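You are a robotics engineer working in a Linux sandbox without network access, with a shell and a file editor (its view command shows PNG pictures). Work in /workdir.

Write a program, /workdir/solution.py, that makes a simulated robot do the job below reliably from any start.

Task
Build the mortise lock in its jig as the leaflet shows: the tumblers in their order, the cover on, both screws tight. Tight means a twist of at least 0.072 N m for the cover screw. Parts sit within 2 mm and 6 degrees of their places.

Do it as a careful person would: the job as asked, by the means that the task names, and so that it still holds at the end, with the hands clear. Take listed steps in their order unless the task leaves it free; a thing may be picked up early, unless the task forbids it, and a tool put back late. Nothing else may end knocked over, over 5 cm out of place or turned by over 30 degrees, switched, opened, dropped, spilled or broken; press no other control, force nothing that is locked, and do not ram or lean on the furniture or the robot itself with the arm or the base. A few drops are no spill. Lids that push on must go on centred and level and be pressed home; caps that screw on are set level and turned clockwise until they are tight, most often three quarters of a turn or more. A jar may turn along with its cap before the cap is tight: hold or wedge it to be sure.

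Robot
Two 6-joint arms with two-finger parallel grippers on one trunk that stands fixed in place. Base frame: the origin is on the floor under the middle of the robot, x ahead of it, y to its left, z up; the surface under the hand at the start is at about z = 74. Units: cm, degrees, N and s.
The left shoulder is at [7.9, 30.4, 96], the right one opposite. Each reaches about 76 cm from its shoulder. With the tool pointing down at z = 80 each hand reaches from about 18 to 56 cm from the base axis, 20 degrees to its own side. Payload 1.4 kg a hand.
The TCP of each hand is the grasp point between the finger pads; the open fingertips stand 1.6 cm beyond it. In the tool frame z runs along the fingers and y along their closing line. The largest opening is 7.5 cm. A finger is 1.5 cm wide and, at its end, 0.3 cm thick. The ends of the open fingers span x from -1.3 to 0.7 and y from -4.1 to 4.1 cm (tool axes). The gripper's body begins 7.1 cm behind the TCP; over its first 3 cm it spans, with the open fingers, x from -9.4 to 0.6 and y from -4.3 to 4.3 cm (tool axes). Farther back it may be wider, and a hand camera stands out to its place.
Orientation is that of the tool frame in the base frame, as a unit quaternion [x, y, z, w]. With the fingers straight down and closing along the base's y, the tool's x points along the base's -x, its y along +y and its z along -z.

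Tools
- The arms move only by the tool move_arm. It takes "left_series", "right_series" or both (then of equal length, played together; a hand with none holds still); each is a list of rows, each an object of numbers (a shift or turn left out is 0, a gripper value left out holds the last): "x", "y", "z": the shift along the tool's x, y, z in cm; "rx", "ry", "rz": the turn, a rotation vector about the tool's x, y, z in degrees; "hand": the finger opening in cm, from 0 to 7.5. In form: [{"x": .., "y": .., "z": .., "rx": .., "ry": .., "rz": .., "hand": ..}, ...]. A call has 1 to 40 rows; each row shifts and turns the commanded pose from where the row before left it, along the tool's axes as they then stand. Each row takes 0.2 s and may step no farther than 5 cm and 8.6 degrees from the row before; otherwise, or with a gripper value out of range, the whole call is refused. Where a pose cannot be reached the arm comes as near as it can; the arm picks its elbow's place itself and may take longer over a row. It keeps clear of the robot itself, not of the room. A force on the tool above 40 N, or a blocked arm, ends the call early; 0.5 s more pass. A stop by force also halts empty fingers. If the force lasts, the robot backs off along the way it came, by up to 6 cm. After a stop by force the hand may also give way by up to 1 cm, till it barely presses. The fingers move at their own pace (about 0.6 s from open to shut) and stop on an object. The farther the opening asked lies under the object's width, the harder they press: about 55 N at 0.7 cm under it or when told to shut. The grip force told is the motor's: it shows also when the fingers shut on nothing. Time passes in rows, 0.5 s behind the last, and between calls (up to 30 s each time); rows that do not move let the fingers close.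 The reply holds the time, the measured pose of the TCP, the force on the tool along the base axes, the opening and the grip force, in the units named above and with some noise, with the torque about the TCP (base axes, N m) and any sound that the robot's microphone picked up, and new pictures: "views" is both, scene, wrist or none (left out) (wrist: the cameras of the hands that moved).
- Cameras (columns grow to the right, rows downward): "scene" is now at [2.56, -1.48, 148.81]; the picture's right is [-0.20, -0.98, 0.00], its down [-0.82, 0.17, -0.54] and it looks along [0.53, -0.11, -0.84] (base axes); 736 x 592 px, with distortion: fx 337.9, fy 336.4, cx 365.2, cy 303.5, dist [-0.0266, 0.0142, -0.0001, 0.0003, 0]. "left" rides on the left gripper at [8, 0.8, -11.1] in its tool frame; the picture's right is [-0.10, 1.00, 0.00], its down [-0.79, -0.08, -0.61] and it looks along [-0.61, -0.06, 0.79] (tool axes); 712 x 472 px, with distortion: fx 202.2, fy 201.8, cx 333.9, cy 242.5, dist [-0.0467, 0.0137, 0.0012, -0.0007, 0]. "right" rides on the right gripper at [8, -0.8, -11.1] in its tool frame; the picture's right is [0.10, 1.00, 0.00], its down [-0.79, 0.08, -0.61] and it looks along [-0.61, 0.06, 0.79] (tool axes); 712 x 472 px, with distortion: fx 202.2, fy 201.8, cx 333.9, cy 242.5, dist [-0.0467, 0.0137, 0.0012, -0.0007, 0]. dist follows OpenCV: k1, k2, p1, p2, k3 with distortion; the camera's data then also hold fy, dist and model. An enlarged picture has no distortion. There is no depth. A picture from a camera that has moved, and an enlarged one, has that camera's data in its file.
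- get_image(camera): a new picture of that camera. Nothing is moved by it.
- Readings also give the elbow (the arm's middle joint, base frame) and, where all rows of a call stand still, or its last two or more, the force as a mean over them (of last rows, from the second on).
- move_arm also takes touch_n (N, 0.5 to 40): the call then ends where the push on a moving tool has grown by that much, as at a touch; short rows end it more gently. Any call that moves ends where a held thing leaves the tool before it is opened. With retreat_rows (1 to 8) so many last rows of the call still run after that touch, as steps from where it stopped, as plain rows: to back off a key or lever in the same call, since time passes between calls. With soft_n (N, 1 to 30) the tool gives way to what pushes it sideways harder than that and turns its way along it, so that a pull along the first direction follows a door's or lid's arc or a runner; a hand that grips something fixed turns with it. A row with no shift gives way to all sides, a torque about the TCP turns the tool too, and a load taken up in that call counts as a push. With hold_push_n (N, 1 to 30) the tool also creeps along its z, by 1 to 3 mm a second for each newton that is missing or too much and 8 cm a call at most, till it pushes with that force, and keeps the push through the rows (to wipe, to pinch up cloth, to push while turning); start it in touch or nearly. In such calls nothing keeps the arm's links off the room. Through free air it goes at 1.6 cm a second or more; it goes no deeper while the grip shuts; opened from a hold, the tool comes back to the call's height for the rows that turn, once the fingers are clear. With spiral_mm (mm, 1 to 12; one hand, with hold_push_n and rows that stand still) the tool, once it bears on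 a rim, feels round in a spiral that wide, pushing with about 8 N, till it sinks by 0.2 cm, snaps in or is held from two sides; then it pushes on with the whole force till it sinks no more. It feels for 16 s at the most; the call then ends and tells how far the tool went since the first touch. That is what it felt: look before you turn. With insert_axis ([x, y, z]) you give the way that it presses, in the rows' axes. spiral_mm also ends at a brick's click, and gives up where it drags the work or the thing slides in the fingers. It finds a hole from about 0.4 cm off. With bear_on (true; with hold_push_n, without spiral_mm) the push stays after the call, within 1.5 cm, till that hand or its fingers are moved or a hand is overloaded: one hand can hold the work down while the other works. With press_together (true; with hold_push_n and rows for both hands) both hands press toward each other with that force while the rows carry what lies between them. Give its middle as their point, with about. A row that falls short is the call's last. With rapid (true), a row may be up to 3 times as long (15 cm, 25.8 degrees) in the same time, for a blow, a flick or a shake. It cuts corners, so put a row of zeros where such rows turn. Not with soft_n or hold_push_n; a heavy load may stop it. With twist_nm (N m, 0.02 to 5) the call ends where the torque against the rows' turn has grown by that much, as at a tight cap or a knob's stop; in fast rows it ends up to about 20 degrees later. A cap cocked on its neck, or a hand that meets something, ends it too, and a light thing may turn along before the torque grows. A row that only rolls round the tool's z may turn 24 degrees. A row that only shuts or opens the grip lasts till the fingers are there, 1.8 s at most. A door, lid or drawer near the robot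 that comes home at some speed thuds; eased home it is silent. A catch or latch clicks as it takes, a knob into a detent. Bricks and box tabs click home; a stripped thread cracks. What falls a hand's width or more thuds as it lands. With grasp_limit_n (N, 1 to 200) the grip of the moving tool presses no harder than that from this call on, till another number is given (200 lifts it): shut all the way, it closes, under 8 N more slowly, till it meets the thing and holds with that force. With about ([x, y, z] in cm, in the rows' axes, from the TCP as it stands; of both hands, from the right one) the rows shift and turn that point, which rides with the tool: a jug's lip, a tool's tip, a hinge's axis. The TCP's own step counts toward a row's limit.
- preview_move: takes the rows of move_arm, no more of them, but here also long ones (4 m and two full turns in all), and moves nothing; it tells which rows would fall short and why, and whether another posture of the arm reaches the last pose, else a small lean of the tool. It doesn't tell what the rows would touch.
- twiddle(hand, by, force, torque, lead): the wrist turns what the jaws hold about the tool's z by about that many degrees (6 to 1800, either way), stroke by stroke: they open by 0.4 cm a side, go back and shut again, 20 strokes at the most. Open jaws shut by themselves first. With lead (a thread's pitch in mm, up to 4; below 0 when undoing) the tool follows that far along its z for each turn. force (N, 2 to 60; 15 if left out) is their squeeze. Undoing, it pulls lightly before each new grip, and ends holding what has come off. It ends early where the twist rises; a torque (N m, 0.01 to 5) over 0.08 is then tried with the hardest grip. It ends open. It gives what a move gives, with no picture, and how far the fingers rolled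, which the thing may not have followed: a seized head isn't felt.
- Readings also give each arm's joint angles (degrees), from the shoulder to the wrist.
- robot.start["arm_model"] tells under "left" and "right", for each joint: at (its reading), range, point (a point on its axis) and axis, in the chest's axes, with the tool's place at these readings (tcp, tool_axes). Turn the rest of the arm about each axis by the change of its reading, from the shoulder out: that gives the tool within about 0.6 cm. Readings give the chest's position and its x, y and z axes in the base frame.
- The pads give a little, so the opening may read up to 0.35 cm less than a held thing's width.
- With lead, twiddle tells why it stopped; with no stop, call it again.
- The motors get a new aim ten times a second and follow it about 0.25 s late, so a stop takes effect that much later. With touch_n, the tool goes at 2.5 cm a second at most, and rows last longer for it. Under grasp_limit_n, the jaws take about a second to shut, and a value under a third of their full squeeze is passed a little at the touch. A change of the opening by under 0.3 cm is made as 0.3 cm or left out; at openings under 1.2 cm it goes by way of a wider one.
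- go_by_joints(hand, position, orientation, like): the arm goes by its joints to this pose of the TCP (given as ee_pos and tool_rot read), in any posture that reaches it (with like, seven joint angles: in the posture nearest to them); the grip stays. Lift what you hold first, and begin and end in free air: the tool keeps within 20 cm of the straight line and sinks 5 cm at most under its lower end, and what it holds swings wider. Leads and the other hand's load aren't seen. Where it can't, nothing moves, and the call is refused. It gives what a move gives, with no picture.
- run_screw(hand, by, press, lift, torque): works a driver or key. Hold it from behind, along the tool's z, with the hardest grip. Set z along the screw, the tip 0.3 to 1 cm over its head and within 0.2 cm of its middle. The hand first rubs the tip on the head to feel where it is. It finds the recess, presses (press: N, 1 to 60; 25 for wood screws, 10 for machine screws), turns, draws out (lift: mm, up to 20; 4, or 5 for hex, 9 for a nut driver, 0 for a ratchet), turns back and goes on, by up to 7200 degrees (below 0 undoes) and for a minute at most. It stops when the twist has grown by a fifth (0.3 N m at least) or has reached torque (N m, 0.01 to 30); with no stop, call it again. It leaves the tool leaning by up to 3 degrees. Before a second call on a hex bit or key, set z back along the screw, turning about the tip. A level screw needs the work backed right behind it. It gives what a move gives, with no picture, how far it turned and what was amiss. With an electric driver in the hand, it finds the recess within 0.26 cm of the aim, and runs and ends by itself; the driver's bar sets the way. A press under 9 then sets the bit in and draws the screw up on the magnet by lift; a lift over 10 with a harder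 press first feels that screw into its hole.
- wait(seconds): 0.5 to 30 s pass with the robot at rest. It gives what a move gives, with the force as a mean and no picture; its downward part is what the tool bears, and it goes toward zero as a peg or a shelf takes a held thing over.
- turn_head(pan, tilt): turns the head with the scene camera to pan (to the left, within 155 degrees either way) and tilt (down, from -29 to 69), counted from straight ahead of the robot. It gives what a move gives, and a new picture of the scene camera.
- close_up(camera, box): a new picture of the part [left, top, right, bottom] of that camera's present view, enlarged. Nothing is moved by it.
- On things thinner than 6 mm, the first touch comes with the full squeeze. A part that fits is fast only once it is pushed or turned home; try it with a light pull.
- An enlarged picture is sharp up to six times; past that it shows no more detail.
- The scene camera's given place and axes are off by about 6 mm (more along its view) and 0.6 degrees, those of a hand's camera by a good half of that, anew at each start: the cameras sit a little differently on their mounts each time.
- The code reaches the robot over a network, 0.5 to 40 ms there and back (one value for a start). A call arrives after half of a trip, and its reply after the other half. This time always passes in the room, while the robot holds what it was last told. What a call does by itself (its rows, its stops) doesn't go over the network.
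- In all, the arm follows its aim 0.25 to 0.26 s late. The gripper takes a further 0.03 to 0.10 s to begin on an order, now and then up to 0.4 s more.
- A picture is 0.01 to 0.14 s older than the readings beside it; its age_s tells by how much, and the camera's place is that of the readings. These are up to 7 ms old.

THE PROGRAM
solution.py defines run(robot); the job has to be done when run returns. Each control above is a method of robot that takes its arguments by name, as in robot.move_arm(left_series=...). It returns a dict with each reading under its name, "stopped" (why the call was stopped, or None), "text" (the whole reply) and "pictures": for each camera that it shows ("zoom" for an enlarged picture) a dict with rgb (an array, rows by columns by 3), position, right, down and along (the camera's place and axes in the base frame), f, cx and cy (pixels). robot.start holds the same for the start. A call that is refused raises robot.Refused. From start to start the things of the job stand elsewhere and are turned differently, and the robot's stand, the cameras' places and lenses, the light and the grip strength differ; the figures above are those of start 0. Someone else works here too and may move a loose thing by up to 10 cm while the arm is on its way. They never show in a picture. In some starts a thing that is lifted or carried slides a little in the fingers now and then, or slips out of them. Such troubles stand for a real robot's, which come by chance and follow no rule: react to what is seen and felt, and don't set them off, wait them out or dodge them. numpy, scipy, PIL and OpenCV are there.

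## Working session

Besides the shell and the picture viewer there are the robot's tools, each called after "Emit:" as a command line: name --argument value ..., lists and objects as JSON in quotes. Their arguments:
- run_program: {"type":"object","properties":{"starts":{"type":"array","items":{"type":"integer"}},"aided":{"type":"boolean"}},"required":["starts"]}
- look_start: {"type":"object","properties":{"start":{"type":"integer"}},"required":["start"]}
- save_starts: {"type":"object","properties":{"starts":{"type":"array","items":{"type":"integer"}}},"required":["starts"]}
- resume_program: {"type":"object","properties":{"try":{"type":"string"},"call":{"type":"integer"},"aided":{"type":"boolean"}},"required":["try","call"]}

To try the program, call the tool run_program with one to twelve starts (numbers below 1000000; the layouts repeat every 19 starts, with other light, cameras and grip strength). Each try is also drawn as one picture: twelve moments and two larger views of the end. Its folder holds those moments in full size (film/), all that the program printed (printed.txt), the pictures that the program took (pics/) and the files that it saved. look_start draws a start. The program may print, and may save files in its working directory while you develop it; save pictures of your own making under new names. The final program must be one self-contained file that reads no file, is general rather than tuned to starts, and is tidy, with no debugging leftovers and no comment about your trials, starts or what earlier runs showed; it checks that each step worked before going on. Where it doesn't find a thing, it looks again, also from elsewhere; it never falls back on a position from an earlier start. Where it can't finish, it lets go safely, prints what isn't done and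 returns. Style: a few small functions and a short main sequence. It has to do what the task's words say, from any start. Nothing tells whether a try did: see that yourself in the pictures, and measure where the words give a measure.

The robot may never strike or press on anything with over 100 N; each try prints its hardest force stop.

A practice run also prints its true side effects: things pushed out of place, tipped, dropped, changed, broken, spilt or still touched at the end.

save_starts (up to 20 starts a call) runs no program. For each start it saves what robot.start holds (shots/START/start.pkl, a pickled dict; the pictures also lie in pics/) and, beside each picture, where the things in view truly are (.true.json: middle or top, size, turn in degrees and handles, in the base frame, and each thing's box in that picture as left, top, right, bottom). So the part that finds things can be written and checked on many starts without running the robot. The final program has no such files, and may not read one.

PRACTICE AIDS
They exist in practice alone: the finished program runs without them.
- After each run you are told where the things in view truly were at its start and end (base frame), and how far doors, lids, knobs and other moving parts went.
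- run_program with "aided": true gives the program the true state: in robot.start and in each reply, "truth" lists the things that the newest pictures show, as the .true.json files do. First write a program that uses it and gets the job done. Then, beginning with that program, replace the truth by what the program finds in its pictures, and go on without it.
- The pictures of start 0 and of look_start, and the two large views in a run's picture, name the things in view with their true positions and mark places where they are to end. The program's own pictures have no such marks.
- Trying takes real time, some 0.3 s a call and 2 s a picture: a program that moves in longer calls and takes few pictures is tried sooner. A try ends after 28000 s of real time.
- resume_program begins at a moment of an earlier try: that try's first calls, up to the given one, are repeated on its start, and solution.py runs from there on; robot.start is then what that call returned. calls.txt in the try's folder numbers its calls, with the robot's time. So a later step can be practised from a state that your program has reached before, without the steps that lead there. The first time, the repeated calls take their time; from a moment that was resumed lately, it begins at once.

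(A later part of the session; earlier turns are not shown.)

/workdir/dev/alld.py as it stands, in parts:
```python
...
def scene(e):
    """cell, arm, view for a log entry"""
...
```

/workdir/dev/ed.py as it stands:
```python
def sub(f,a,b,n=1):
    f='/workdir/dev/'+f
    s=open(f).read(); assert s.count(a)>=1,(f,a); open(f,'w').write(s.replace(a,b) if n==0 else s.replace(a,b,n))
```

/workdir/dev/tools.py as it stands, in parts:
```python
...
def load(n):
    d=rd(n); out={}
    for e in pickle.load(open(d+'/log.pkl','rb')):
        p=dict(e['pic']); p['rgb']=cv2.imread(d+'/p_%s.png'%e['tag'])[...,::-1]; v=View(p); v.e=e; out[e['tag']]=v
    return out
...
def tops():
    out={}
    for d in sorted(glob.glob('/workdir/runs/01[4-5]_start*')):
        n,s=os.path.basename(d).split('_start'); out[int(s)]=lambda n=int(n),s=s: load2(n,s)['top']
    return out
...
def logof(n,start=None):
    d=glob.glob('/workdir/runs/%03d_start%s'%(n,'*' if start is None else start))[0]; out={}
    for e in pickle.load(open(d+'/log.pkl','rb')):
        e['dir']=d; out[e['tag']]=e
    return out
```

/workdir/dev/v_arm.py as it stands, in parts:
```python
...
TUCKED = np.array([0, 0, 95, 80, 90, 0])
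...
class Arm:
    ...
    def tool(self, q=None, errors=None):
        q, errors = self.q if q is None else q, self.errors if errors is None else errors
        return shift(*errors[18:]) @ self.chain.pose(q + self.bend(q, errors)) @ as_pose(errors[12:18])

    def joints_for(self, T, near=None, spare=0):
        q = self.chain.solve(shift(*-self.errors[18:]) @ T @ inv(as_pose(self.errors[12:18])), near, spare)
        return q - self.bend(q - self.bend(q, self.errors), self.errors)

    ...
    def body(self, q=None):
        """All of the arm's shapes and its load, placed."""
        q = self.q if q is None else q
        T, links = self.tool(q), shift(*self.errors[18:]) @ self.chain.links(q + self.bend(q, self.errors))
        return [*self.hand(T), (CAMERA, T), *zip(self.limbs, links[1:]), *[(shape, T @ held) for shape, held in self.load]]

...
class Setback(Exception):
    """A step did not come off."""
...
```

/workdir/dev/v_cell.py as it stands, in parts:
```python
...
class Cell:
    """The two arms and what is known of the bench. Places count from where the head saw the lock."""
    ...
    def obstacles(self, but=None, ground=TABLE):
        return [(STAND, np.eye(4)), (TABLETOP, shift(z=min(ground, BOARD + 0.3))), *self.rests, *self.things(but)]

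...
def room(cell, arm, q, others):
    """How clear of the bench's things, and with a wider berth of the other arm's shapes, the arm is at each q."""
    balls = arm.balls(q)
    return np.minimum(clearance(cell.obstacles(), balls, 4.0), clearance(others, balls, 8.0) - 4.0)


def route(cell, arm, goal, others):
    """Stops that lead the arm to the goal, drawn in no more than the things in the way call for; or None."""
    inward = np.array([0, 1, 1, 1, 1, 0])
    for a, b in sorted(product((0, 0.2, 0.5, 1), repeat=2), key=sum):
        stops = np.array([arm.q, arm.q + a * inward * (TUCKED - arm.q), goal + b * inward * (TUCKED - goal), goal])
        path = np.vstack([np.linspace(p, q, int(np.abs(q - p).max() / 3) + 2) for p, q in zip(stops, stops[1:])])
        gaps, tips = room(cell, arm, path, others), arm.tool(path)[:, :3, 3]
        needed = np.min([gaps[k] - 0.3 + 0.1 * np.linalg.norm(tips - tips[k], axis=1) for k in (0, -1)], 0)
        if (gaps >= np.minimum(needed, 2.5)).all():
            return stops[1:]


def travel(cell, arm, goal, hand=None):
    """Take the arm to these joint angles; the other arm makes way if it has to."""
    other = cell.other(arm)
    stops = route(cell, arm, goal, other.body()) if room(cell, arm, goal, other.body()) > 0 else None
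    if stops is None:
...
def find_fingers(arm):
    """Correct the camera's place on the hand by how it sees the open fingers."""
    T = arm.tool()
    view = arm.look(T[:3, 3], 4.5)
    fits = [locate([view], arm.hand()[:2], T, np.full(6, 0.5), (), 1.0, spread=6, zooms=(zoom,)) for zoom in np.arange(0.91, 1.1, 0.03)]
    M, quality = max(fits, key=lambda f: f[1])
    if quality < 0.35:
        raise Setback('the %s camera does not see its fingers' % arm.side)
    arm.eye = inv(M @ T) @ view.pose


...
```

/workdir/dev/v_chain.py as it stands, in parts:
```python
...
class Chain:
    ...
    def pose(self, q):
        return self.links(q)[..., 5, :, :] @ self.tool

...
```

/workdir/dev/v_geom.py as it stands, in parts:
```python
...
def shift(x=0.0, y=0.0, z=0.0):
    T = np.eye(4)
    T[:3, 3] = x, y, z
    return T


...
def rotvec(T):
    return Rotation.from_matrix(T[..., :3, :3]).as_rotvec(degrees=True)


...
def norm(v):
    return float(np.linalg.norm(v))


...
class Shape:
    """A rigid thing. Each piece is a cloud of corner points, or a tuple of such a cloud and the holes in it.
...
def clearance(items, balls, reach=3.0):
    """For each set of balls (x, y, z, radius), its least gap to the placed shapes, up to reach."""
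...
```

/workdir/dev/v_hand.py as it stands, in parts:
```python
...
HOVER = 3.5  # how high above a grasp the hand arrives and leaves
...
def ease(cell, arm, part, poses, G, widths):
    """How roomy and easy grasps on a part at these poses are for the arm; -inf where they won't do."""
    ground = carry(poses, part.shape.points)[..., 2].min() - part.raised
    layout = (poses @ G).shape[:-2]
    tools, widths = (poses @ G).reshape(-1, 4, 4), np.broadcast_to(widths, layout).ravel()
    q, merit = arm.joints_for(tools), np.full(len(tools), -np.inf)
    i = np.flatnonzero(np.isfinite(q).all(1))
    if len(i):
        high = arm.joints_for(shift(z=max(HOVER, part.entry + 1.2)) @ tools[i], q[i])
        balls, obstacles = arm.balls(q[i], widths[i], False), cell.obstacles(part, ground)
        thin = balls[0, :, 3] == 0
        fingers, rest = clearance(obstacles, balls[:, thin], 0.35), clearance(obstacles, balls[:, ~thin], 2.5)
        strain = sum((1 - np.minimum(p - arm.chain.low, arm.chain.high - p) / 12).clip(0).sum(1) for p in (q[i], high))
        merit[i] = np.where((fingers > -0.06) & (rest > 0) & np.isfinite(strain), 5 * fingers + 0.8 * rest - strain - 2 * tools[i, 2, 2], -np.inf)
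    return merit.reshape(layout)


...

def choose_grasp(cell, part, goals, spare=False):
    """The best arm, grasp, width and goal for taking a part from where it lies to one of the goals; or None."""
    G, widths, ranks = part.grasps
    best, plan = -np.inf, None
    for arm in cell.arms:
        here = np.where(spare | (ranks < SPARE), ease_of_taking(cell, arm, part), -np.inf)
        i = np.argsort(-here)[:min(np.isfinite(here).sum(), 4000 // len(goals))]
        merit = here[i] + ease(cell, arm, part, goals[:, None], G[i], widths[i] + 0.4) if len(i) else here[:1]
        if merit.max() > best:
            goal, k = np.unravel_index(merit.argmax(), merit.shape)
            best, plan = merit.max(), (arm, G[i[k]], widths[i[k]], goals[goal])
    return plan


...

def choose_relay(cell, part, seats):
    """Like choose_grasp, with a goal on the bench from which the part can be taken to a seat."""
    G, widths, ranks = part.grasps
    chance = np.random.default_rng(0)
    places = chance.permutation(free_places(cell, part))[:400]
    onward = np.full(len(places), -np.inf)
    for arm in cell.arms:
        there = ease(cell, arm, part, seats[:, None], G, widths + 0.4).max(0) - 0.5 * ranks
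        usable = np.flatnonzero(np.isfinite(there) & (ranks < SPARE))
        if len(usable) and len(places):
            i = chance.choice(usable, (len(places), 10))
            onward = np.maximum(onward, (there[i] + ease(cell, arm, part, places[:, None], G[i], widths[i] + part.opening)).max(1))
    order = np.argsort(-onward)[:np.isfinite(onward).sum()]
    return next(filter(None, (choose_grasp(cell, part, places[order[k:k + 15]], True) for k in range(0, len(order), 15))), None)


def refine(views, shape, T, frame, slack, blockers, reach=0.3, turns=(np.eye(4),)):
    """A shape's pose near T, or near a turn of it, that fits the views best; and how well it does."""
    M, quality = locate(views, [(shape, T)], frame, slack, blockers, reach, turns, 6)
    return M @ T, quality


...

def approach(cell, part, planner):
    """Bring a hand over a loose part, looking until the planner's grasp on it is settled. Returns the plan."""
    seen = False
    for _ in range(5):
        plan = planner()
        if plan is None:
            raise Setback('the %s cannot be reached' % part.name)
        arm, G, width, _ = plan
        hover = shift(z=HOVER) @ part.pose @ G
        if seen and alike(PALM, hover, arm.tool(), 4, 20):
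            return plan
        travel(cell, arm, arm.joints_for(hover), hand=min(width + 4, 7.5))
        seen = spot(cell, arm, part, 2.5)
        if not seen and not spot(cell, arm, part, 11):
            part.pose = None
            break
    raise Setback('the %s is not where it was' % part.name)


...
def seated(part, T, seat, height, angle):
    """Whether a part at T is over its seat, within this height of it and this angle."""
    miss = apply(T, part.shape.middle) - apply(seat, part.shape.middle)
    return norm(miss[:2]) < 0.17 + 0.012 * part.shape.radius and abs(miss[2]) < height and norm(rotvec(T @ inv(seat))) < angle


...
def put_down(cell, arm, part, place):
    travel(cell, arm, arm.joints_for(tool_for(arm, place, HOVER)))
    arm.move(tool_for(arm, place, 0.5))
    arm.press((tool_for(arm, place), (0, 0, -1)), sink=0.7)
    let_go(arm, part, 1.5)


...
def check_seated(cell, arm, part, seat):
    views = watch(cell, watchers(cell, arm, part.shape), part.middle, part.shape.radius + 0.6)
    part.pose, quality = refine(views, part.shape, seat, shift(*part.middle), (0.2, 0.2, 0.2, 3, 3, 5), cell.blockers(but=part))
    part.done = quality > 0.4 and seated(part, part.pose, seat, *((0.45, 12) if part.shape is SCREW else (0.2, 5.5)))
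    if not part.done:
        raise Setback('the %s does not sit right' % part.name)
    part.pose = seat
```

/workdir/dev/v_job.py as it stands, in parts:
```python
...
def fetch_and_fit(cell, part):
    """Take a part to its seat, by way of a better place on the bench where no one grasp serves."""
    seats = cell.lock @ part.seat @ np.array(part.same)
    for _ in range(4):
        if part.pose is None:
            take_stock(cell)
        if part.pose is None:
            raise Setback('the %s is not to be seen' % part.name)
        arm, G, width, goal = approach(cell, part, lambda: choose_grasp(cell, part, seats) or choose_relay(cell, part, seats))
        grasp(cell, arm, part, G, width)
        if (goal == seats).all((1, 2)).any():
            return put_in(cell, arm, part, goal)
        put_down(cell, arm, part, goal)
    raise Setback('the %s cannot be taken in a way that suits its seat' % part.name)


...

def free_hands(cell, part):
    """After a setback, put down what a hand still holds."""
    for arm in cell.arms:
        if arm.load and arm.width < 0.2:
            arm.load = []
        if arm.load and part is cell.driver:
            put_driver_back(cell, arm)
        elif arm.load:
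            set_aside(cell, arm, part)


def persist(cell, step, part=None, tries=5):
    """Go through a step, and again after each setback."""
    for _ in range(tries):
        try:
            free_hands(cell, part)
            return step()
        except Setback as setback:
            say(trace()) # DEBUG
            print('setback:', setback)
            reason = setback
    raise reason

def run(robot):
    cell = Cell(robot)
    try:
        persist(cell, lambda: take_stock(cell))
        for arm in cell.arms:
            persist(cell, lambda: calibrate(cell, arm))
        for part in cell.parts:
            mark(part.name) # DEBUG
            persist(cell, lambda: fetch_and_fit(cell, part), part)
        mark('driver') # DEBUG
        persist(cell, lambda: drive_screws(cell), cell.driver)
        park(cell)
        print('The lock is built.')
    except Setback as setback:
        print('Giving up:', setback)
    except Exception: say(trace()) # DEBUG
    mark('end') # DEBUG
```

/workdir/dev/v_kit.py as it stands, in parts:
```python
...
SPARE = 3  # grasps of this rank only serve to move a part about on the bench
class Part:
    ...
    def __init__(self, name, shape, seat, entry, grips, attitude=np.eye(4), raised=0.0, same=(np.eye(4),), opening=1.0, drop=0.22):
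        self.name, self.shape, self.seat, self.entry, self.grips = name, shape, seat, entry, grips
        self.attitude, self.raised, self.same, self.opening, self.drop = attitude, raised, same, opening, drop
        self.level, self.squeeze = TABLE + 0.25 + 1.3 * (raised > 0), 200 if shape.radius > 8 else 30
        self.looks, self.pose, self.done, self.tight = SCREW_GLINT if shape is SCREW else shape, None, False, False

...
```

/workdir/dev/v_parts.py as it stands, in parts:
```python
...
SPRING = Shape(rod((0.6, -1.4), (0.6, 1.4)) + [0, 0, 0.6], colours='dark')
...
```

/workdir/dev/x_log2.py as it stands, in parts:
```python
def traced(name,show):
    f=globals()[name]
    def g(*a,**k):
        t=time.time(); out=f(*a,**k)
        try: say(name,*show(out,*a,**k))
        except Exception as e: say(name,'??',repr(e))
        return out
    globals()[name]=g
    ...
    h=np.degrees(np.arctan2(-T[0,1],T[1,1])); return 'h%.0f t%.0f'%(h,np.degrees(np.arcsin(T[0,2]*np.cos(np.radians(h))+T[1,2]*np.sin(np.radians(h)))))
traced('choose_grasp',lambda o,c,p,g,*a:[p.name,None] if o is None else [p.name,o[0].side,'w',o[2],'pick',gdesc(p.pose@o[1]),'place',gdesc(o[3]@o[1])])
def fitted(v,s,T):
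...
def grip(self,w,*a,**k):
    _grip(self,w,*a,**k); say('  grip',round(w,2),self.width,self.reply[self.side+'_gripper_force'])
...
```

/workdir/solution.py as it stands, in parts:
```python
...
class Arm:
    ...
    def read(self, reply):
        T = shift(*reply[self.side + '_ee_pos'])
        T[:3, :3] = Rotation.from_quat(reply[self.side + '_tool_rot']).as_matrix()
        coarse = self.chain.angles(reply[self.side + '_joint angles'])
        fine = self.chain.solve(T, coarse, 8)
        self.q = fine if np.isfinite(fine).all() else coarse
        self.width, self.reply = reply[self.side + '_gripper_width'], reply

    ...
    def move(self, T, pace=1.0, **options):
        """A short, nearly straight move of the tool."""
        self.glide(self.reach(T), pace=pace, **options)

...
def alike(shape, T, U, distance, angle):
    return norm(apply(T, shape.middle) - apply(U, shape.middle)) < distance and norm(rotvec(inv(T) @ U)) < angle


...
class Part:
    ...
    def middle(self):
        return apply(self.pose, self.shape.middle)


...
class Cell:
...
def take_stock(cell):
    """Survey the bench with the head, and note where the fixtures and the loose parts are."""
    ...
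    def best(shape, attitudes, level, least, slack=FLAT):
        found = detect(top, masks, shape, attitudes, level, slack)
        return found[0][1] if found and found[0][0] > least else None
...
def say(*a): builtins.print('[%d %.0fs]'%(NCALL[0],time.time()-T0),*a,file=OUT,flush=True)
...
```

```bash
cd /workdir/dev; ls /workdir/runs | tail -8; cat alld.py; cat show.py; ./lg 047_start42 | tail -30
```

```text
043_start19
044_start19
045_start19
046_start19
047_start38
047_start42
047_start44
047_start45
from tools import *
for n in 'v_geom v_case v_parts v_chain v_arm v_scene v_kit v_cell v_hand v_drive v_job'.split():
    if os.path.exists('/workdir/dev/'+n+'.py'): exec(compile(open('/workdir/dev/'+n+'.py').read(),n,'exec'))
import tools; tools.View=View
def restore(c,s):
    c.lock,c.leaflet,c.rack=s['lock'],s['leaflet'],s['rack']; c.rests=[(Shape(x),np.eye(4)) for x in s['rests']]
    if c.rack is not None: c.driver.pose=c.rack@c.driver.seat
    for p,(T,d) in zip(c.parts+[c.driver],s['parts']): p.pose,p.done=T,d
    for a,d in zip(c.arms,s['arms']):
        a.q,a.command,a.width,a.errors,a.eye,a.fixes=d['q'],d['command'],d['width'],d['errors'],d['eye'],d['fixes']; a.load=[((c.parts+[c.driver])[i].shape,h) for i,h in d['load']]
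def scene(e):
    """cell, arm, view for a log entry"""
    class R: start=pickle.load(open('/workdir/shots/0/start.pkl','rb'))
    if os.path.exists(e['dir']+'/start.pkl'): R.start=pickle.load(open(e['dir']+'/start.pkl','rb'))
    c=Cell(R); restore(c,e['state'])
    if 'f' not in e: return c,None,None
    v=View(dict(rgb=cv2.imread(e['dir']+'/p_%s.jpg'%e['tag'])[...,::-1],f=e['f'],cx=e['centre'][0],cy=e['centre'][1]),e['pose'])
    a=c.arms[e['tag'][-1]=='r']; a.look=lambda *x: v
    return c,a,v
#!/usr/bin/env python3
"""show.py run[:start] cols tags... : pictures with the state's overlay (r: raw)"""
from alld import *
n,_,s=sys.argv[1].partition(':'); L=logof(int(n),s or None); cols=int(sys.argv[2]); ims=[]; tags=list(L)
for t in sys.argv[3:]:
    raw=t.startswith('r'); t=t.lstrip('r'); t=[k for k in tags if k.startswith('%04d'%int(t))][0]
    c,a,v=scene(L[t]); v.pose=L[t].get('anchored',v.pose)
    items=L[t].get('fitted'); items=[((c.parts+[c.driver])[i].shape,T) for i,T in items] if items else [(s,T) for s,T in c.blockers() if s in [p.shape for p in c.parts+[c.driver]]]
    im=v.rgb[...,::-1].copy() if raw else overlay(v,items+([(LOCK,c.lock)] if 'anchored' in L[t] and os.environ.get('LOCK') else []),sp=4)
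    im=cv2.resize(im,(712,472),interpolation=cv2.INTER_AREA); cv2.putText(im,t,(5,20),0,.7,(0,255,255),2); ims.append(im)
while len(ims)%cols: ims.append(ims[0]*0)
im=np.vstack([np.hstack(ims[k:k+cols]) for k in range(0,len(ims),cols)]); f=min(1,float(os.environ.get('W',1500))/im.shape[1])
cv2.imwrite('/tmp/a.png',cv2.resize(im,None,fx=f,fy=f,interpolation=cv2.INTER_AREA))
44 ===== switch
44 choose_grasp switch right w 2.0 pick h49 t-0 place h90 t0
46 spot switch True [31.98 -32.34 74.8 ] yaw -41 tilt 1
46 choose_grasp switch right w 2.0 pick h49 t-1 place h90 t0
48 settle -1,-8,4
49 at grasp [. -.03 .06]
50 grip 0 1.93 30.8
54 post_observer h-90 t60 [-13. 26. 12.] own [1. -9. 12.]
60 settle 22,-8,33 -11,-2,9 43,27,66 13,1,29
64 settle -14,-3,24 20,9,36
67 seated True [.01 -.03 .15 .84 -.41 -.51]
69 grip 2.53 2.52 .1
72 seated True [-. -.04 .1 -.88 .27 -.82]
72 ===== motor
72 choose_grasp motor None
72 choose_grasp motor right w 1.8 pick h51 t1 place h40 t0
72 travel:1014 < approach:1221 < fetch_and_fit:1522 < <lambda>:1572 < persist:1556 Setback('the right arm finds no free way')
72 choose_grasp motor None
72 choose_grasp motor right w 1.8 pick h51 t1 place h40 t0
72 travel:1014 < approach:1221 < fetch_and_fit:1522 < <lambda>:1572 < persist:1556 Setback('the right arm finds no free way')
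72 choose_grasp motor None
72 choose_grasp motor right w 1.8 pick h51 t1 place h40 t0
72 travel:1014 < approach:1221 < fetch_and_fit:1522 < <lambda>:1572 < persist:1556 Setback('the right arm finds no free way')
72 choose_grasp motor None
72 choose_grasp motor right w 1.8 pick h51 t1 place h40 t0
72 travel:1014 < approach:1221 < fetch_and_fit:1522 < <lambda>:1572 < persist:1556 Setback('the right arm finds no free way')
72 choose_grasp motor None
72 choose_grasp motor right w 1.8 pick h51 t1 place h40 t0
72 travel:1014 < approach:1221 < fetch_and_fit:1522 < <lambda>:1572 < persist:1556 Setback('the right arm finds no free way')
72 ===== end
```

```bash
cd /workdir/dev; ./lg 047_start45 | tail -50; cat t7.py; cat t9.py; cat x34.py
```

```text
113 grip 2.31 2.3 .1
116 seated True [-.02 .03 .09 .45 -.09 1.45]
116 ===== latch
116 choose_grasp latch None
116 choose_grasp latch left w .39 pick h-14 t24 place h110 t24
118 spot latch True [61.3 27.44 74.55] yaw -104 tilt 0
118 choose_grasp latch None
118 choose_grasp latch left w .39 pick h-14 t24 place h110 t24
124 settle 5,13,-6 9,-7,36 -11,-12,-12 -8,3,-31 5,3,16
125 at grasp [-. -.07 .08]
126 grip 0 .31 30.5
133 grip 1.81 1.82 .0
134 choose_grasp latch left w .69 pick h20 t11 place h0 t12
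136 spot latch True [47.76 48.02 74.69] yaw 20 tilt 1
136 choose_grasp latch left w .69 pick h20 t12 place h0 t12
137 settle 
138 at grasp [-.03 -.03 .07]
139 grip 0 .62 34.7
143 post_observer h50 t30 [-. -26. 19.] own [-11. 1. 11.]
148 settle 50,-25,85 6,2,8 16,5,51
158 settle 13,-3,6 2,-27,49 16,20,13 21,-5,72 -6,-20,0 -3,2,62 39,-10,32 -1,6,27
161 seated True [-.08 -.01 .06 .21 .16 .15]
163 grip 1.22 1.2 .2
166 seated True [-.07 -.02 .06 .17 .05 .12]
166 ===== spring
166 choose_grasp spring left w 1.2 pick h2 t24 place h0 t24
168 spot spring True [48.23 20.57 74.34] yaw 1 tilt 14
168 choose_grasp spring left w 1.2 pick h0 t16 place h0 t30
171 settle 13,-6,23 2,1,13
174 at grasp [. -.04 .48]
175 grip 0 1.06 29.2
180 post_observer h89 t60 [-. -29. 14.] own [-12. 1. 10.]
182 reach:674 < settle:696 < settle:1663 < try_entry:1337 < <genexpr>:1380 < put_in:1380 < fetch_and_fit:1525 < <lambda>:1572 < persist:1556 Setback('the left arm cannot reach there')
187 grip 2.56 2.58 .2
188 choose_grasp spring left w 1.2 pick h-0 t24 place h0 t24
190 spot spring True [47.93 38.82 74.12] yaw 180 tilt 10
190 choose_grasp spring left w 1.2 pick h-0 t14 place h0 t24
195 settle 10,-1,29 -11,4,9 10,6,16 -7,1,-21
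196 at grasp [-.04 -. .13]
197 grip 0 1.06 30.0
201 post_observer h89 t60 [-. -29. 14.] own [-12. 1. 10.]
209 settle 15,30,56 -14,10,-79 23,-25,112 -7,-9,-21 27,-12,56 23,-11,120
219 settle 0,2,-14 3,-8,12 23,-20,71 6,-0,58 24,-10,24 22,1,30 -12,2,-20 19,-28,69
222 seated False [.31 .06 .04 .27 1.08 1.05]
224 STOPPED move_arm stopped in row 4 (left hand): the held thing left the tool; the commanded pose is now the measured one
224 follow:650 < settle:696 < settle:1663 < try_entry:1337 < <genexpr>:1380 < put_in:1380 < fetch_and_fit:1525 < <lambda>:1572 < persist:1556 Setback('the way of the left arm is blocked')
235 fetch_and_fit:1521 < <lambda>:1572 < persist:1556 Setback('the spring is not to be seen')
244 fetch_and_fit:1521 < <lambda>:1572 < persist:1556 Setback('the spring is not to be seen')
253 fetch_and_fit:1521 < <lambda>:1572 < persist:1556 Setback('the spring is not to be seen')
253 ===== end
from alld import *
def gdesc(T):
    h=np.degrees(np.arctan2(-T[0,1],T[1,1])); return 'h%.0f t%.0f'%(h,np.degrees(np.arcsin(T[0,2]*np.cos(np.radians(h))+T[1,2]*np.sin(np.radians(h)))))
class R:
    start=pickle.load(open('/workdir/shots/0/start.pkl','rb'))
T=tops()
for s in (map(int,sys.argv[1:]) if sys.argv[1:] else T):
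    c=Cell(R); top=T[s](); import alld
    alld.survey=lambda r: top; alld.park=lambda c: None
    f='/tmp/stock%d.pkl'%s
    if os.path.exists(f):
        d=pickle.load(open(f,'rb')); c.top=top; c.lock,c.leaflet,c.rack=d[:3]; c.rests=[(Shape(x),np.eye(4)) for x in d[3]]
        for p,P in zip(c.parts,d[4]): p.pose=P
    else:
        take_stock(c); pickle.dump((c.lock,c.leaflet,c.rack,[x.corners for x,_ in c.rests],[p.pose for p in c.parts]),open(f,'wb'))
    out=[]; t0=time.time()
    for p in c.parts:
        seats=c.lock@p.seat@np.array(p.same)
        if p.pose is None: out.append('%s MISSING'%p.name)
        else:
            pl=choose_grasp(c,p,seats)
            if pl is None:
                pl=choose_relay(c,p,seats)
                if pl is None: out.append('%s NONE %s'%(p.name,p.middle[:2].round()))
                else:
                    o='%s relay %s'%(p.name,pl[0].side[0]); p.pose=pl[3]; pl=choose_grasp(c,p,seats)
                    out.append(o+(pl[0].side[0] if pl else ' FAIL'))
            if pl and 'screw' in p.name: out.append('(%s>%s)'%(gdesc(p.pose@pl[1]),gdesc(pl[3]@pl[1])))
        p.pose=seats[0]; p.done=True
    print(s,'%.0fs'%(time.time()-t0),'; '.join(out),flush=True)
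from alld import *
def gdesc(T):
    h=np.degrees(np.arctan2(-T[0,1],T[1,1])); return 'z%.1f h%.0f t%.0f'%(T[2,3],h,np.degrees(np.arcsin(T[0,2]*np.cos(np.radians(h))+T[1,2]*np.sin(np.radians(h)))))
class R:
    start=pickle.load(open('/workdir/shots/0/start.pkl','rb'))
for f in sorted(glob.glob('/tmp/stock*.pkl')):
    d=pickle.load(open(f,'rb')); c=Cell(R); c.lock,c.leaflet,c.rack=d[:3]; D=c.driver; D.pose=c.rack@D.seat
    G,w,r=D.grasps; arm=c.arms[1]
    here=ease(c,arm,D,D.pose,G,w+D.opening)
    th=[ease(c,arm,D,(c.lock@shift(x,y,22.25-1.2)@np.array(turned()))[:,None],G,w).max(0) for x,y in SCREW_HOLES]
    tot=here+th[0]+th[1]-.5*r
    ok=np.flatnonzero(np.isfinite(tot))
    print(f[10:12],c.rack[:2,3].round(),'%.0f'%yaw_of(c.rack),c.lock[:2,3].round(),len(G),[gdesc(D.pose@G[k]) for k in ok[:1]],[gdesc(D.pose@G[k]) for k in ok[-1:]],len(ok),gdesc(D.pose@G[tot.argmax()]), [[gdesc(G[k]) for k in np.flatnonzero(np.isfinite(m))[:1]] for m in [here]+th])


def run(robot):
    cell=resumed(robot,39,'end')
    try:
        arm,turns=take_driver(cell); mark('held')
        for screw,r in zip(cell.parts[12:],turns): tighten(cell,arm,screw,r); mark(screw.name)
        put_driver_back(cell,arm); park(cell)
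    except Exception: say(trace())
    mark('end')
```

```bash
cd /workdir/dev; ls /workdir/runs/047_start45 | head -20; ./lg 047_start45 xxx | sed -n '/^201/,/^224/p'; ./show.py 47:45 2 221 222 r221 r222
```

```text
calls.txt
film
film.png
log.pkl
log.txt
p_0011top.jpg
p_0013l.jpg
p_0014l.jpg
p_0016l.jpg
p_0019l.jpg
p_0021l.jpg
p_0023l.jpg
p_0026l.jpg
p_0028l.jpg
p_0031r.jpg
p_0032r.jpg
p_0034r.jpg
p_0036r.jpg
p_0039r.jpg
p_0041r.jpg
201 post_observer h89 t60 [-. -29. 14.] own [-12. 1. 10.]
202 lock 0202l q .78 [-.21 .08 -.18 .11 .13 .14]
203 lock 0203r q .84 [.1 .18 .11 .28 -.09 .01]
203 refine 0202l,0203r q .69 [-.05 -.03 .04 .23 .03 -1.43]
209 settle 15,30,56 -14,10,-79 23,-25,112 -7,-9,-21 27,-12,56 23,-11,120
210 lock 0210l q .78 [.25 -.03 .26 -.31 -.18 -.07]
211 lock 0211r q .81 [.04 .13 .06 .36 -.15 .05]
211 refine 0210l,0211r q .71 [-.1 . .08 .9 -.2 -.37]
219 settle 0,2,-14 3,-8,12 23,-20,71 6,-0,58 24,-10,24 22,1,30 -12,2,-20 19,-28,69
221 lock 0221l q .75 [.06 -.13 .04 -.23 -.22 .07]
222 lock 0222r q .80 [.06 .26 .03 .52 -.06 .22]
222 refine 0221l,0222r q .78 [.44 -.01 -.27 -.31 .92 .9 ]
222 seated False [.31 .06 .04 .27 1.08 1.05]
224 STOPPED move_arm stopped in row 4 (left hand): the held thing left the tool; the commanded pose is now the measured one
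```

View /tmp/a.png

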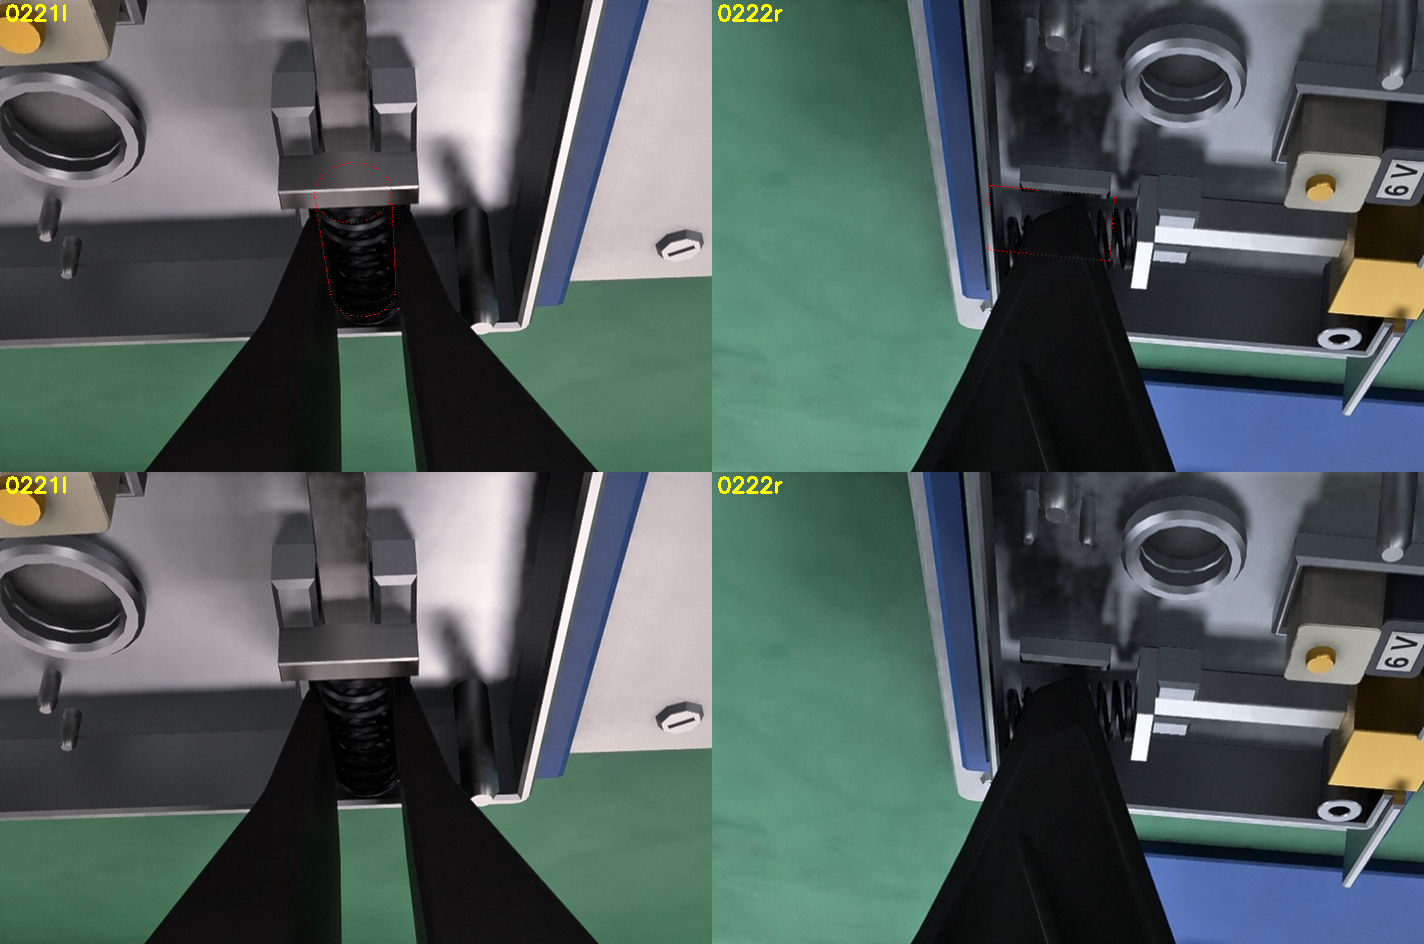

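```bash
cd /workdir/dev; cat > /tmp/e1.py <<'EOF'
from ed import sub
sub('v_cell.py','''def route(cell, arm, goal, others):
    """Stops that lead the arm to the goal, drawn in no more than the things in the way call for; or None."""
    inward = np.array([0, 1, 1, 1, 1, 0])
    for a, b in sorted(product((0, 0.2, 0.5, 1), repeat=2), key=sum):
        stops = np.array([arm.q, arm.q + a * inward * (TUCKED - arm.q), goal + b * inward * (TUCKED - goal), goal])
        path = np.vstack([np.linspace(p, q, int(np.abs(q - p).max() / 3) + 2) for p, q in zip(stops, stops[1:])])
        gaps, tips = room(cell, arm, path, others), arm.tool(path)[:, :3, 3]
        needed = np.min([gaps[k] - 0.3 + 0.1 * np.linalg.norm(tips - tips[k], axis=1) for k in (0, -1)], 0)
        if (gaps >= np.minimum(needed, 2.5)).all():
            return stops[1:]


def travel(cell, arm, goal, hand=None):
    """Take the arm to these joint angles; the other arm makes way if it has to."""
    other = cell.other(arm)
    stops =''','''def exits(arm, q):
    """Ways out of a posture towards the tucked one, each with its cost and two stops."""
    inward, T = np.array([0, 1, 1, 1, 1, 0]), arm.tool(q)
    backed = arm.joints_for(np.array([shift(z=6) @ T, T @ shift(z=-9)]), q, 4.5)
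    return [(cost + share, p, p + share * inward * (TUCKED - p))
            for cost, p, shares in [(0, q, (0, 0.2, 0.5, 1)), *[(0.8, p, (0.3, 1)) for p in backed if np.isfinite(p).all()]]
            for share in shares]


def route(cell, arm, goal, others):
    """Stops that lead the arm to the goal, drawn in no more than the things in the way call for; or None."""
    for (_, *out), (_, *back) in sorted(product(exits(arm, arm.q), exits(arm, goal)), key=lambda ways: ways[0][0] + ways[1][0]):
        stops = np.array([arm.q, *out, *back[::-1], goal])
        path = np.vstack([np.linspace(p, q, int(np.abs(q - p).max() / 3) + 2) for p, q in zip(stops, stops[1:])])
        balls, tips = arm.balls(path), arm.tool(path)[:, :3, 3]
        gaps, apart = clearance(cell.obstacles(), balls, 3.0), clearance(others, balls, 5.5)
        needed = np.min([gaps[k] - 0.3 + 0.1 * np.linalg.norm(tips - tips[k], axis=1) for k in (0, -1)], 0)
        if (gaps >= np.minimum(needed, 2.5)).all() and apart.min() > min(apart[0], apart[-1]) - 1:
            return stops[1:]


def travel(cell, arm, goal, hand=None):
    """Take the arm to these joint angles; the other arm makes way if it has to."""
    other = cell.other(arm)
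    if not np.isfinite(goal).all():
        raise Setback('the %s arm cannot reach there' % arm.side)
    stops =''')
sub('v_cell.py','if quality < 0.35:\n        raise Setback(\'the %s camera does not see its fingers','if quality < 0.25:\n        raise Setback(\'the %s camera does not see its fingers')
sub('v_hand.py','''    return norm(miss[:2]) < 0.17 + 0.012 * part.shape.radius and abs(miss[2]) < height and norm(rotvec(T @ inv(seat))) < angle''',
'''    return norm(miss[:2]) < part.blur and -0.45 < miss[2] < height and norm(rotvec(T @ inv(seat))) < angle''')
sub('v_kit.py','''        self.looks, self.pose,''','''        self.blur = 0.5 if shape is SPRING else 0.17 + 0.012 * shape.radius  # how far off its seat it may seem to be
        self.looks, self.pose,''')
sub('v_hand.py','''for p in (q[i], high))
''','''for p in (q[i], high))
        strain += (75 - q[i, 2]).clip(0) / 12  # a stretched arm lands less surely
''')
EOF
python3 /tmp/e1.py; cat > t10.py <<'EOF'
from alld import *
L=logof(47,'42'); c,_,_=scene(L['motor'])
l,r=c.arms
t=time.time(); s=route(c,l,l.parked,r.body()); print(s,time.time()-t)
EOF
python3 t10.py; ls /tmp/stock*; time python3 t7.py 19 20 21 22 23 24 25 26 27
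```

```text
None 0.4553372859954834
/tmp/stock19.pkl
/tmp/stock20.pkl
/tmp/stock21.pkl
/tmp/stock22.pkl
/tmp/stock23.pkl
/tmp/stock24.pkl
/tmp/stock25.pkl
/tmp/stock26.pkl
/tmp/stock27.pkl
/tmp/stock28.pkl
19 12s deadbolt relay rr; left screw relay rr; (h-140 t-28>h36 t52); right screw relay rr; (h60 t-28>h60 t52)
20 7s (h103 t-30>h-36 t50); right screw relay rr; (h-120 t-28>h24 t52)
21 17s motor relay lr; latch relay ll; spring relay lr; deadbolt relay rr; left screw relay rl; (h-120 t-28>h-96 t52); right screw relay lr; (h100 t-28>h72 t52)
22 4s (h-127 t-28>h-24 t52); (h-138 t-28>h0 t52)
23 9s motor relay rr; follower relay ll; (h75 t-22>h36 t58); (h63 t-28>h84 t52)
24 16s latch relay rr; rocker relay rr; left screw relay rr; (h80 t-28>h0 t52); right screw relay rr; (h-100 t-28>h0 t52)
25 7s left screw relay rr; (h-20 t-28>h12 t52); (h-101 t-28>h12 t52)
26 5s latch relay ll; (h95 t-28>h-11 t52); (h-150 t-28>h-11 t52)
27 9s latch relay rr; (h75 t-28>h-24 t52); right screw relay rr; (h-140 t-28>h36 t52)Traceback (most recent call last):
  File "/tmp/e1.py", line 1, in <module>
    from ed import sub
ModuleNotFoundError: No module named 'ed'

real	1m27.972s
user	1m59.425s
sys	0m1.627s
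```

```bash
cd /workdir/dev; PYTHONPATH=. python3 /tmp/e1.py; python3 t10.py; cat > t11.py <<'EOF'
from alld import *
def gdesc(T):
    h=np.degrees(np.arctan2(-T[0,1],T[1,1])); return 'h%.0f t%.0f'%(h,np.degrees(np.arcsin(T[0,2]*np.cos(np.radians(h))+T[1,2]*np.sin(np.radians(h)))))
class R:
    start=pickle.load(open('/workdir/shots/0/start.pkl','rb'))
for s in map(int,sys.argv[1:]):
    c=Cell(R); d=pickle.load(open('/tmp/stock%d.pkl'%s,'rb')); c.top=tops()[s](); c.lock,c.leaflet,c.rack=d[:3]; c.rests=[(Shape(x),np.eye(4)) for x in d[3]]
    for p,P in zip(c.parts,d[4]): p.pose=P
    print(s,c.lock[:2,3].round())
    for p in c.parts:
        seats=c.lock@p.seat@np.array(p.same); G,w,r=p.grasps; o=[]
        for a in c.arms:
            m=np.where(r<SPARE,ease(c,a,p,seats[:,None],G,w+.4)-.5*r,-np.inf); g,k=np.unravel_index(m.argmax(),m.shape)
            o.append('%s %.1f e%.0f %s'%(a.side[0],m.max(),a.joints_for(seats[g]@G[k])[2],gdesc(seats[g]@G[k])))
        pl=choose_grasp(c,p,seats)
        if pl:
            a,g,ww,goal=pl; o.append('| %s %.1f e%.0f %s pick e%.0f'%(a.side[0],ease(c,a,p,goal,g[None],np.array([ww+.4]))[0],a.joints_for(goal@g)[2],gdesc(goal@g),a.joints_for(p.pose@g)[2]))
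        print('  ',p.name,*o)
        p.pose=seats[0]; p.done=True
EOF
python3 t11.py 26 21
```

```text
[[-30.294  15.    123.848   1.57  138.777  38.002]
 [-30.294  15.    123.848   1.57  138.777  38.002]
 [ 80.      0.     95.     80.     90.      0.   ]
 [ 80.      0.     95.     80.     90.      0.   ]
 [ 80.      0.     95.     80.     90.      0.   ]] 0.028565168380737305
26 [49. -5.]
   switch l 1.6 e55 h-89 t42 r 4.5 e78 h91 t12 | r 5.0 e78 h91 t12 pick e109
   motor l 4.5 e78 h1 t30 r 4.7 e76 h1 t18 | l 4.5 e78 h1 t30 pick e133
   latch l 4.4 e78 h1 t24 r 4.4 e74 h1 t24
   spring l 4.0 e79 h1 t36 r 4.0 e75 h1 t36 | l 4.0 e79 h1 t36 pick e124
   follower l 5.4 e81 h-57 t36 r 5.5 e83 h63 t30 | l 4.4 e64 h-87 t36 pick e137
   cam l 5.5 e75 h-59 t30 r 5.7 e80 h76 t18 | l 5.5 e75 h-59 t30 pick e102
   rocker l 4.8 e74 h-14 t42 r 5.5 e82 h1 t30 | l 4.8 e74 h-14 t42 pick e130
   deadbolt l 3.9 e70 h-89 t36 r 5.4 e84 h1 t12 | r 4.8 e108 h1 t30 pick e75
   brass tumbler l 2.4 e55 h1 t36 r 4.0 e74 h1 t12 | r 4.0 e74 h1 t12 pick e128
   black tumbler l 3.1 e65 h1 t42 r 5.0 e84 h1 t18 | r 4.9 e74 h1 t12 pick e127
   steel tumbler l 3.3 e65 h1 t42 r 5.0 e84 h1 t18 | r 4.9 e74 h1 t12 pick e126
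   cover l 5.4 e80 h-14 t36 r 5.6 e77 h16 t24 | r 4.1 e56 h-74 t-18 pick e88
   left screw l 3.9 e113 h-11 t42 r 3.9 e87 h-11 t42 | r 3.1 e95 h-11 t52 pick e88
   right screw l 2.6 e71 h-23 t52 r 3.9 e103 h-11 t42 | r 3.1 e113 h-11 t52 pick e104
21 [56. -5.]
   switch l -2.5 e39 h0 t48 r 3.9 e78 h0 t24 | r 2.8 e64 h-90 t-18 pick e91
   motor l 4.3 e76 h0 t42 r 4.4 e82 h0 t36
   latch l 3.7 e75 h0 t36 r 3.4 e78 h0 t42
   spring l 2.9 e67 h0 t42 r 2.5 e61 h0 t42
   follower l 3.8 e56 h-58 t36 r 4.8 e74 h47 t36 | l 2.6 e44 h-73 t36 pick e73
   cam l 5.1 e74 h-60 t42 r 5.4 e77 h75 t36 | l 5.0 e79 h-45 t42 pick e160
   rocker l 3.4 e63 h-15 t48 r 5.2 e78 h0 t42 | l 2.4 e51 h0 t48 pick e72
   deadbolt l 2.3 e54 h0 t42 r 5.1 e82 h0 t24
   brass tumbler l -0.2 e41 h0 t42 r 4.0 e90 h0 t36 | r 4.0 e82 h0 t30 pick e128
   black tumbler l 0.8 e54 h0 t48 r 4.8 e81 h0 t30 | r 4.8 e81 h0 t30 pick e126
   steel tumbler l 1.0 e54 h0 t48 r 4.8 e81 h0 t30 | r 4.8 e81 h0 t30 pick e128
   cover l 5.1 e73 h-30 t42 r 5.4 e77 h30 t36 | r 1.2 e42 h-90 t-24 pick e83
   left screw l 3.9 e79 h-84 t42 r 3.9 e79 h72 t42
   right screw l 0.8 e56 h-36 t54 r 3.9 e76 h60 t42
```

```bash
cd /workdir/dev; cat > /tmp/e1.py <<'EOF'
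from ed import sub
sub('v_hand.py','''def choose_grasp(cell, part, goals, spare=False):
    """The best arm, grasp, width and goal for taking a part from where it lies to one of the goals; or None."""''',
'''def ease_of_seating(cell, arm, part, seats):
    """ease for each grasp of a part at the seat that suits it best."""
    G, widths, ranks = part.grasps
    return np.where(ranks < SPARE, ease(cell, arm, part, seats[:, None], G, widths + 0.4).max(0), -np.inf)


def choose_grasp(cell, part, goals, least=-np.inf, spare=False):
    """The best arm, grasp, width and goal for taking a part from where it lies to a goal of at least that ease; or None."""''')
sub('v_hand.py','''        merit = here[i] + ease(cell, arm, part, goals[:, None], G[i], widths[i] + 0.4) if len(i) else here[:1]
''','''        there = ease(cell, arm, part, goals[:, None], G[i], widths[i] + 0.4) if len(i) else here[:1]
        merit = np.where(there > least, there + here[i], -np.inf) if len(i) else there
''')
sub('v_hand.py','''        there = ease(cell, arm, part, seats[:, None], G, widths + 0.4).max(0) - 0.5 * ranks
        usable = np.flatnonzero(np.isfinite(there) & (ranks < SPARE))
''','''        there = 2 * ease_of_seating(cell, arm, part, seats) - ranks
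        usable = np.flatnonzero(np.isfinite(there))
''')
sub('v_hand.py','places[order[k:k + 15]], True)','places[order[k:k + 15]], spare=True)')
sub('v_job.py','''    for _ in range(4):
        if part.pose is None:
            take_stock(cell)''','''    least = max(ease_of_seating(cell, arm, part, seats).max() for arm in cell.arms) - 1.7
    for _ in range(4):
        if part.pose is None:
            take_stock(cell)''')
sub('v_job.py','''lambda: choose_grasp(cell, part, seats) or choose_relay(cell, part, seats))''','''lambda: choose_grasp(cell, part, seats, least) or choose_relay(cell, part, seats)
                                       or choose_grasp(cell, part, seats))''')
sub('v_job.py','''        put_down(cell, arm, part, goal)
    raise''','''        put_down(cell, arm, part, goal)
        least -= 1.5
    raise''')
sub('v_job.py','''        if arm.load and arm.width < 0.2:
            arm.load = []
''','''        if arm.load:
            arm.grip(0, part.squeeze)
        if arm.load and arm.width < 0.2:
            part.pose, arm.load = arm.tool() @ arm.load[0][1], []
            arm.move(shift(z=HOVER) @ arm.tool(), hand=3)
            if part is not cell.driver:
                seat = min(cell.lock @ part.seat @ np.array(part.same), key=lambda T: norm(rotvec(inv(T) @ part.pose)))
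                near, part.pose = alike(part.shape, part.pose, seat, 4, 30), None
                if near:
                    part.pose = seat
                    try:
                        check_seated(cell, arm, part, seat)
                    finally:
                        part.pose = seat if part.done else None
''')
sub('v_job.py','''            free_hands(cell, part)
            return step()
        except Setback as setback:''','''            free_hands(cell, part)
            return part is not None and part.done or step()
        except (Setback, cell.robot.Refused) as setback:''')
sub('v_job.py','''            persist(cell, lambda: fetch_and_fit(cell, part), part)
''','''            try: persist(cell, lambda: fetch_and_fit(cell, part), part, 4) # DEBUG
            except Setback: say('SKIPPED',part.name); part.pose=None if any(a.load for a in cell.arms) else part.pose; [(a.grip(7),setattr(a,'load',[])) for a in cell.arms if a.load] # DEBUG
''')
sub('v_kit.py',"200 if shape.radius > 8 else 30","200 if shape.radius > 8 else 30")
sub('x_log2.py',"lambda o,c,p,g,*a:[p.name,None]","lambda o,c,p,g,*a,**k:[p.name,None]")
sub('x_log2.py',"'place',gdesc(o[3]@o[1])])","'place',gdesc(o[3]@o[1]),'e%.0f'%o[0].joints_for(o[3]@o[1])[2]])")
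EOF
PYTHONPATH=. python3 /tmp/e1.py; sed -i 's/pl=choose_grasp(c,p,seats)$/least=max(ease_of_seating(c,a,p,seats).max() for a in c.arms)-1.7; pl=choose_grasp(c,p,seats,least)/' t7.py; python3 t7.py 21 26; ./m x_log x_log2; python3 -c "import ast;ast.parse(open('/workdir/solution.py').read())"
```

```text
21 29s motor relay lr; latch relay ll; spring relay ll; rocker relay lr; deadbolt relay rr; cover relay l FAIL; left screw relay rr; (h-40 t-28>h60 t52); right screw relay lr; (h120 t-28>h60 t52)
26 10s latch relay ll; (h95 t-28>h-11 t52); (h-150 t-28>h-11 t52)
```

```bash
cd /workdir/dev; cat > /tmp/e1.py <<'EOF'
from ed import sub
sub('v_hand.py','''def choose_relay(cell, part, seats):
    """Like choose_grasp, with a goal on the bench from which the part can be taken to a seat."""''','''def choose_relay(cell, part, seats, least):
    """Like choose_grasp, with a goal on the bench from which the part can be taken to a seat."""''')
sub('v_hand.py','''        there = 2 * ease_of_seating(cell, arm, part, seats) - ranks
        usable = np.flatnonzero(np.isfinite(there))
''','''        there = ease_of_seating(cell, arm, part, seats)
        usable, there = np.flatnonzero(there > least + 0.2), 2 * there - ranks
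''')
sub('v_hand.py','''def refine(views,''','''def choose_move(cell, part, seats):
    """The next move that brings a part towards a seat. A detour over the bench is worth it for an easier hold there."""
    best = max(ease_of_seating(cell, arm, part, seats).max() for arm in cell.arms)
    for least in best - 1.7, best - 3.2, -np.inf:
        plan = choose_grasp(cell, part, seats, least) or choose_relay(cell, part, seats, least)
        if plan:
            return plan
    raise Setback('the %s cannot be reached' % part.name)


def refine(views,''')
sub('v_hand.py','''def approach(cell, part, planner):
    """Bring a hand over a loose part, looking until the planner's grasp on it is settled. Returns the plan."""
    seen = False
    for _ in range(5):
        plan = planner()
        if plan is None:
            raise Setback('the %s cannot be reached' % part.name)
        arm, G, width, _ = plan
''','''def approach(cell, part, seats):
    """Bring a hand over a loose part, looking until the grasp on it is settled. Returns the plan."""
    seen = False
    for _ in range(5):
        arm, G, width, _ = plan = choose_move(cell, part, seats)
''')
sub('v_job.py','''    least = max(ease_of_seating(cell, arm, part, seats).max() for arm in cell.arms) - 1.7
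''','')
sub('v_job.py','''        least -= 1.5
''','')
sub('v_job.py','''lambda: choose_grasp(cell, part, seats, least) or choose_relay(cell, part, seats)
                                       or choose_grasp(cell, part, seats))''','seats)')
sub('x_log2.py',"traced('choose_grasp',","traced('choose_move',")
EOF
PYTHONPATH=. python3 /tmp/e1.py; cat > t7.py <<'EOF'
from alld import *
def gdesc(T):
    h=np.degrees(np.arctan2(-T[0,1],T[1,1])); return 'h%.0f t%.0f'%(h,np.degrees(np.arcsin(T[0,2]*np.cos(np.radians(h))+T[1,2]*np.sin(np.radians(h)))))
class R:
    start=pickle.load(open('/workdir/shots/0/start.pkl','rb'))
T=tops()
for s in (map(int,sys.argv[1:]) if sys.argv[1:] else T):
    c=Cell(R); top=T[s](); import alld
    alld.survey=lambda r: top; alld.park=lambda c: None
    f='/tmp/stock%d.pkl'%s
    if os.path.exists(f):
        d=pickle.load(open(f,'rb')); c.top=top; c.lock,c.leaflet,c.rack=d[:3]; c.rests=[(Shape(x),np.eye(4)) for x in d[3]]
        for p,P in zip(c.parts,d[4]): p.pose=P
    else:
        try: take_stock(c)
        except Setback as e: print(s,e); continue
        pickle.dump((c.lock,c.leaflet,c.rack,[x.corners for x,_ in c.rests],[p.pose for p in c.parts]),open(f,'wb'))
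    out=[]; t0=time.time()
    for p in c.parts:
        seats=c.lock@p.seat@np.array(p.same); o=''
        if p.pose is None: o='MISSING'
        else:
            for k in range(4):
                try: pl=choose_move(c,p,seats)
                except Setback: o+=' NONE %s'%p.middle[:2].round(); break
                o+=pl[0].side[0]
                if (pl[3]==seats).all((1,2)).any():
                    e=pl[0].joints_for(pl[3]@pl[1])[2]
                    if e<60: o+=' e%.0f'%e
                    break
                p.pose=pl[3]
            else: o+=' FAIL'
        if len(o)>1: out.append(p.name+' '+o)
        p.pose=seats[0]; p.done=True
    print(s,'%.0fs'%(time.time()-t0),'; '.join(out),flush=True)
EOF
python3 t7.py 21 26; ./m x_log x_log2; python3 -c "import ast;ast.parse(open('/workdir/solution.py').read())"
```

```text
21 26s motor lr; latch ll; spring ll; rocker lr; deadbolt rr; cover ll; left screw rr; right screw lr
26 10s latch ll; cover r e56
```

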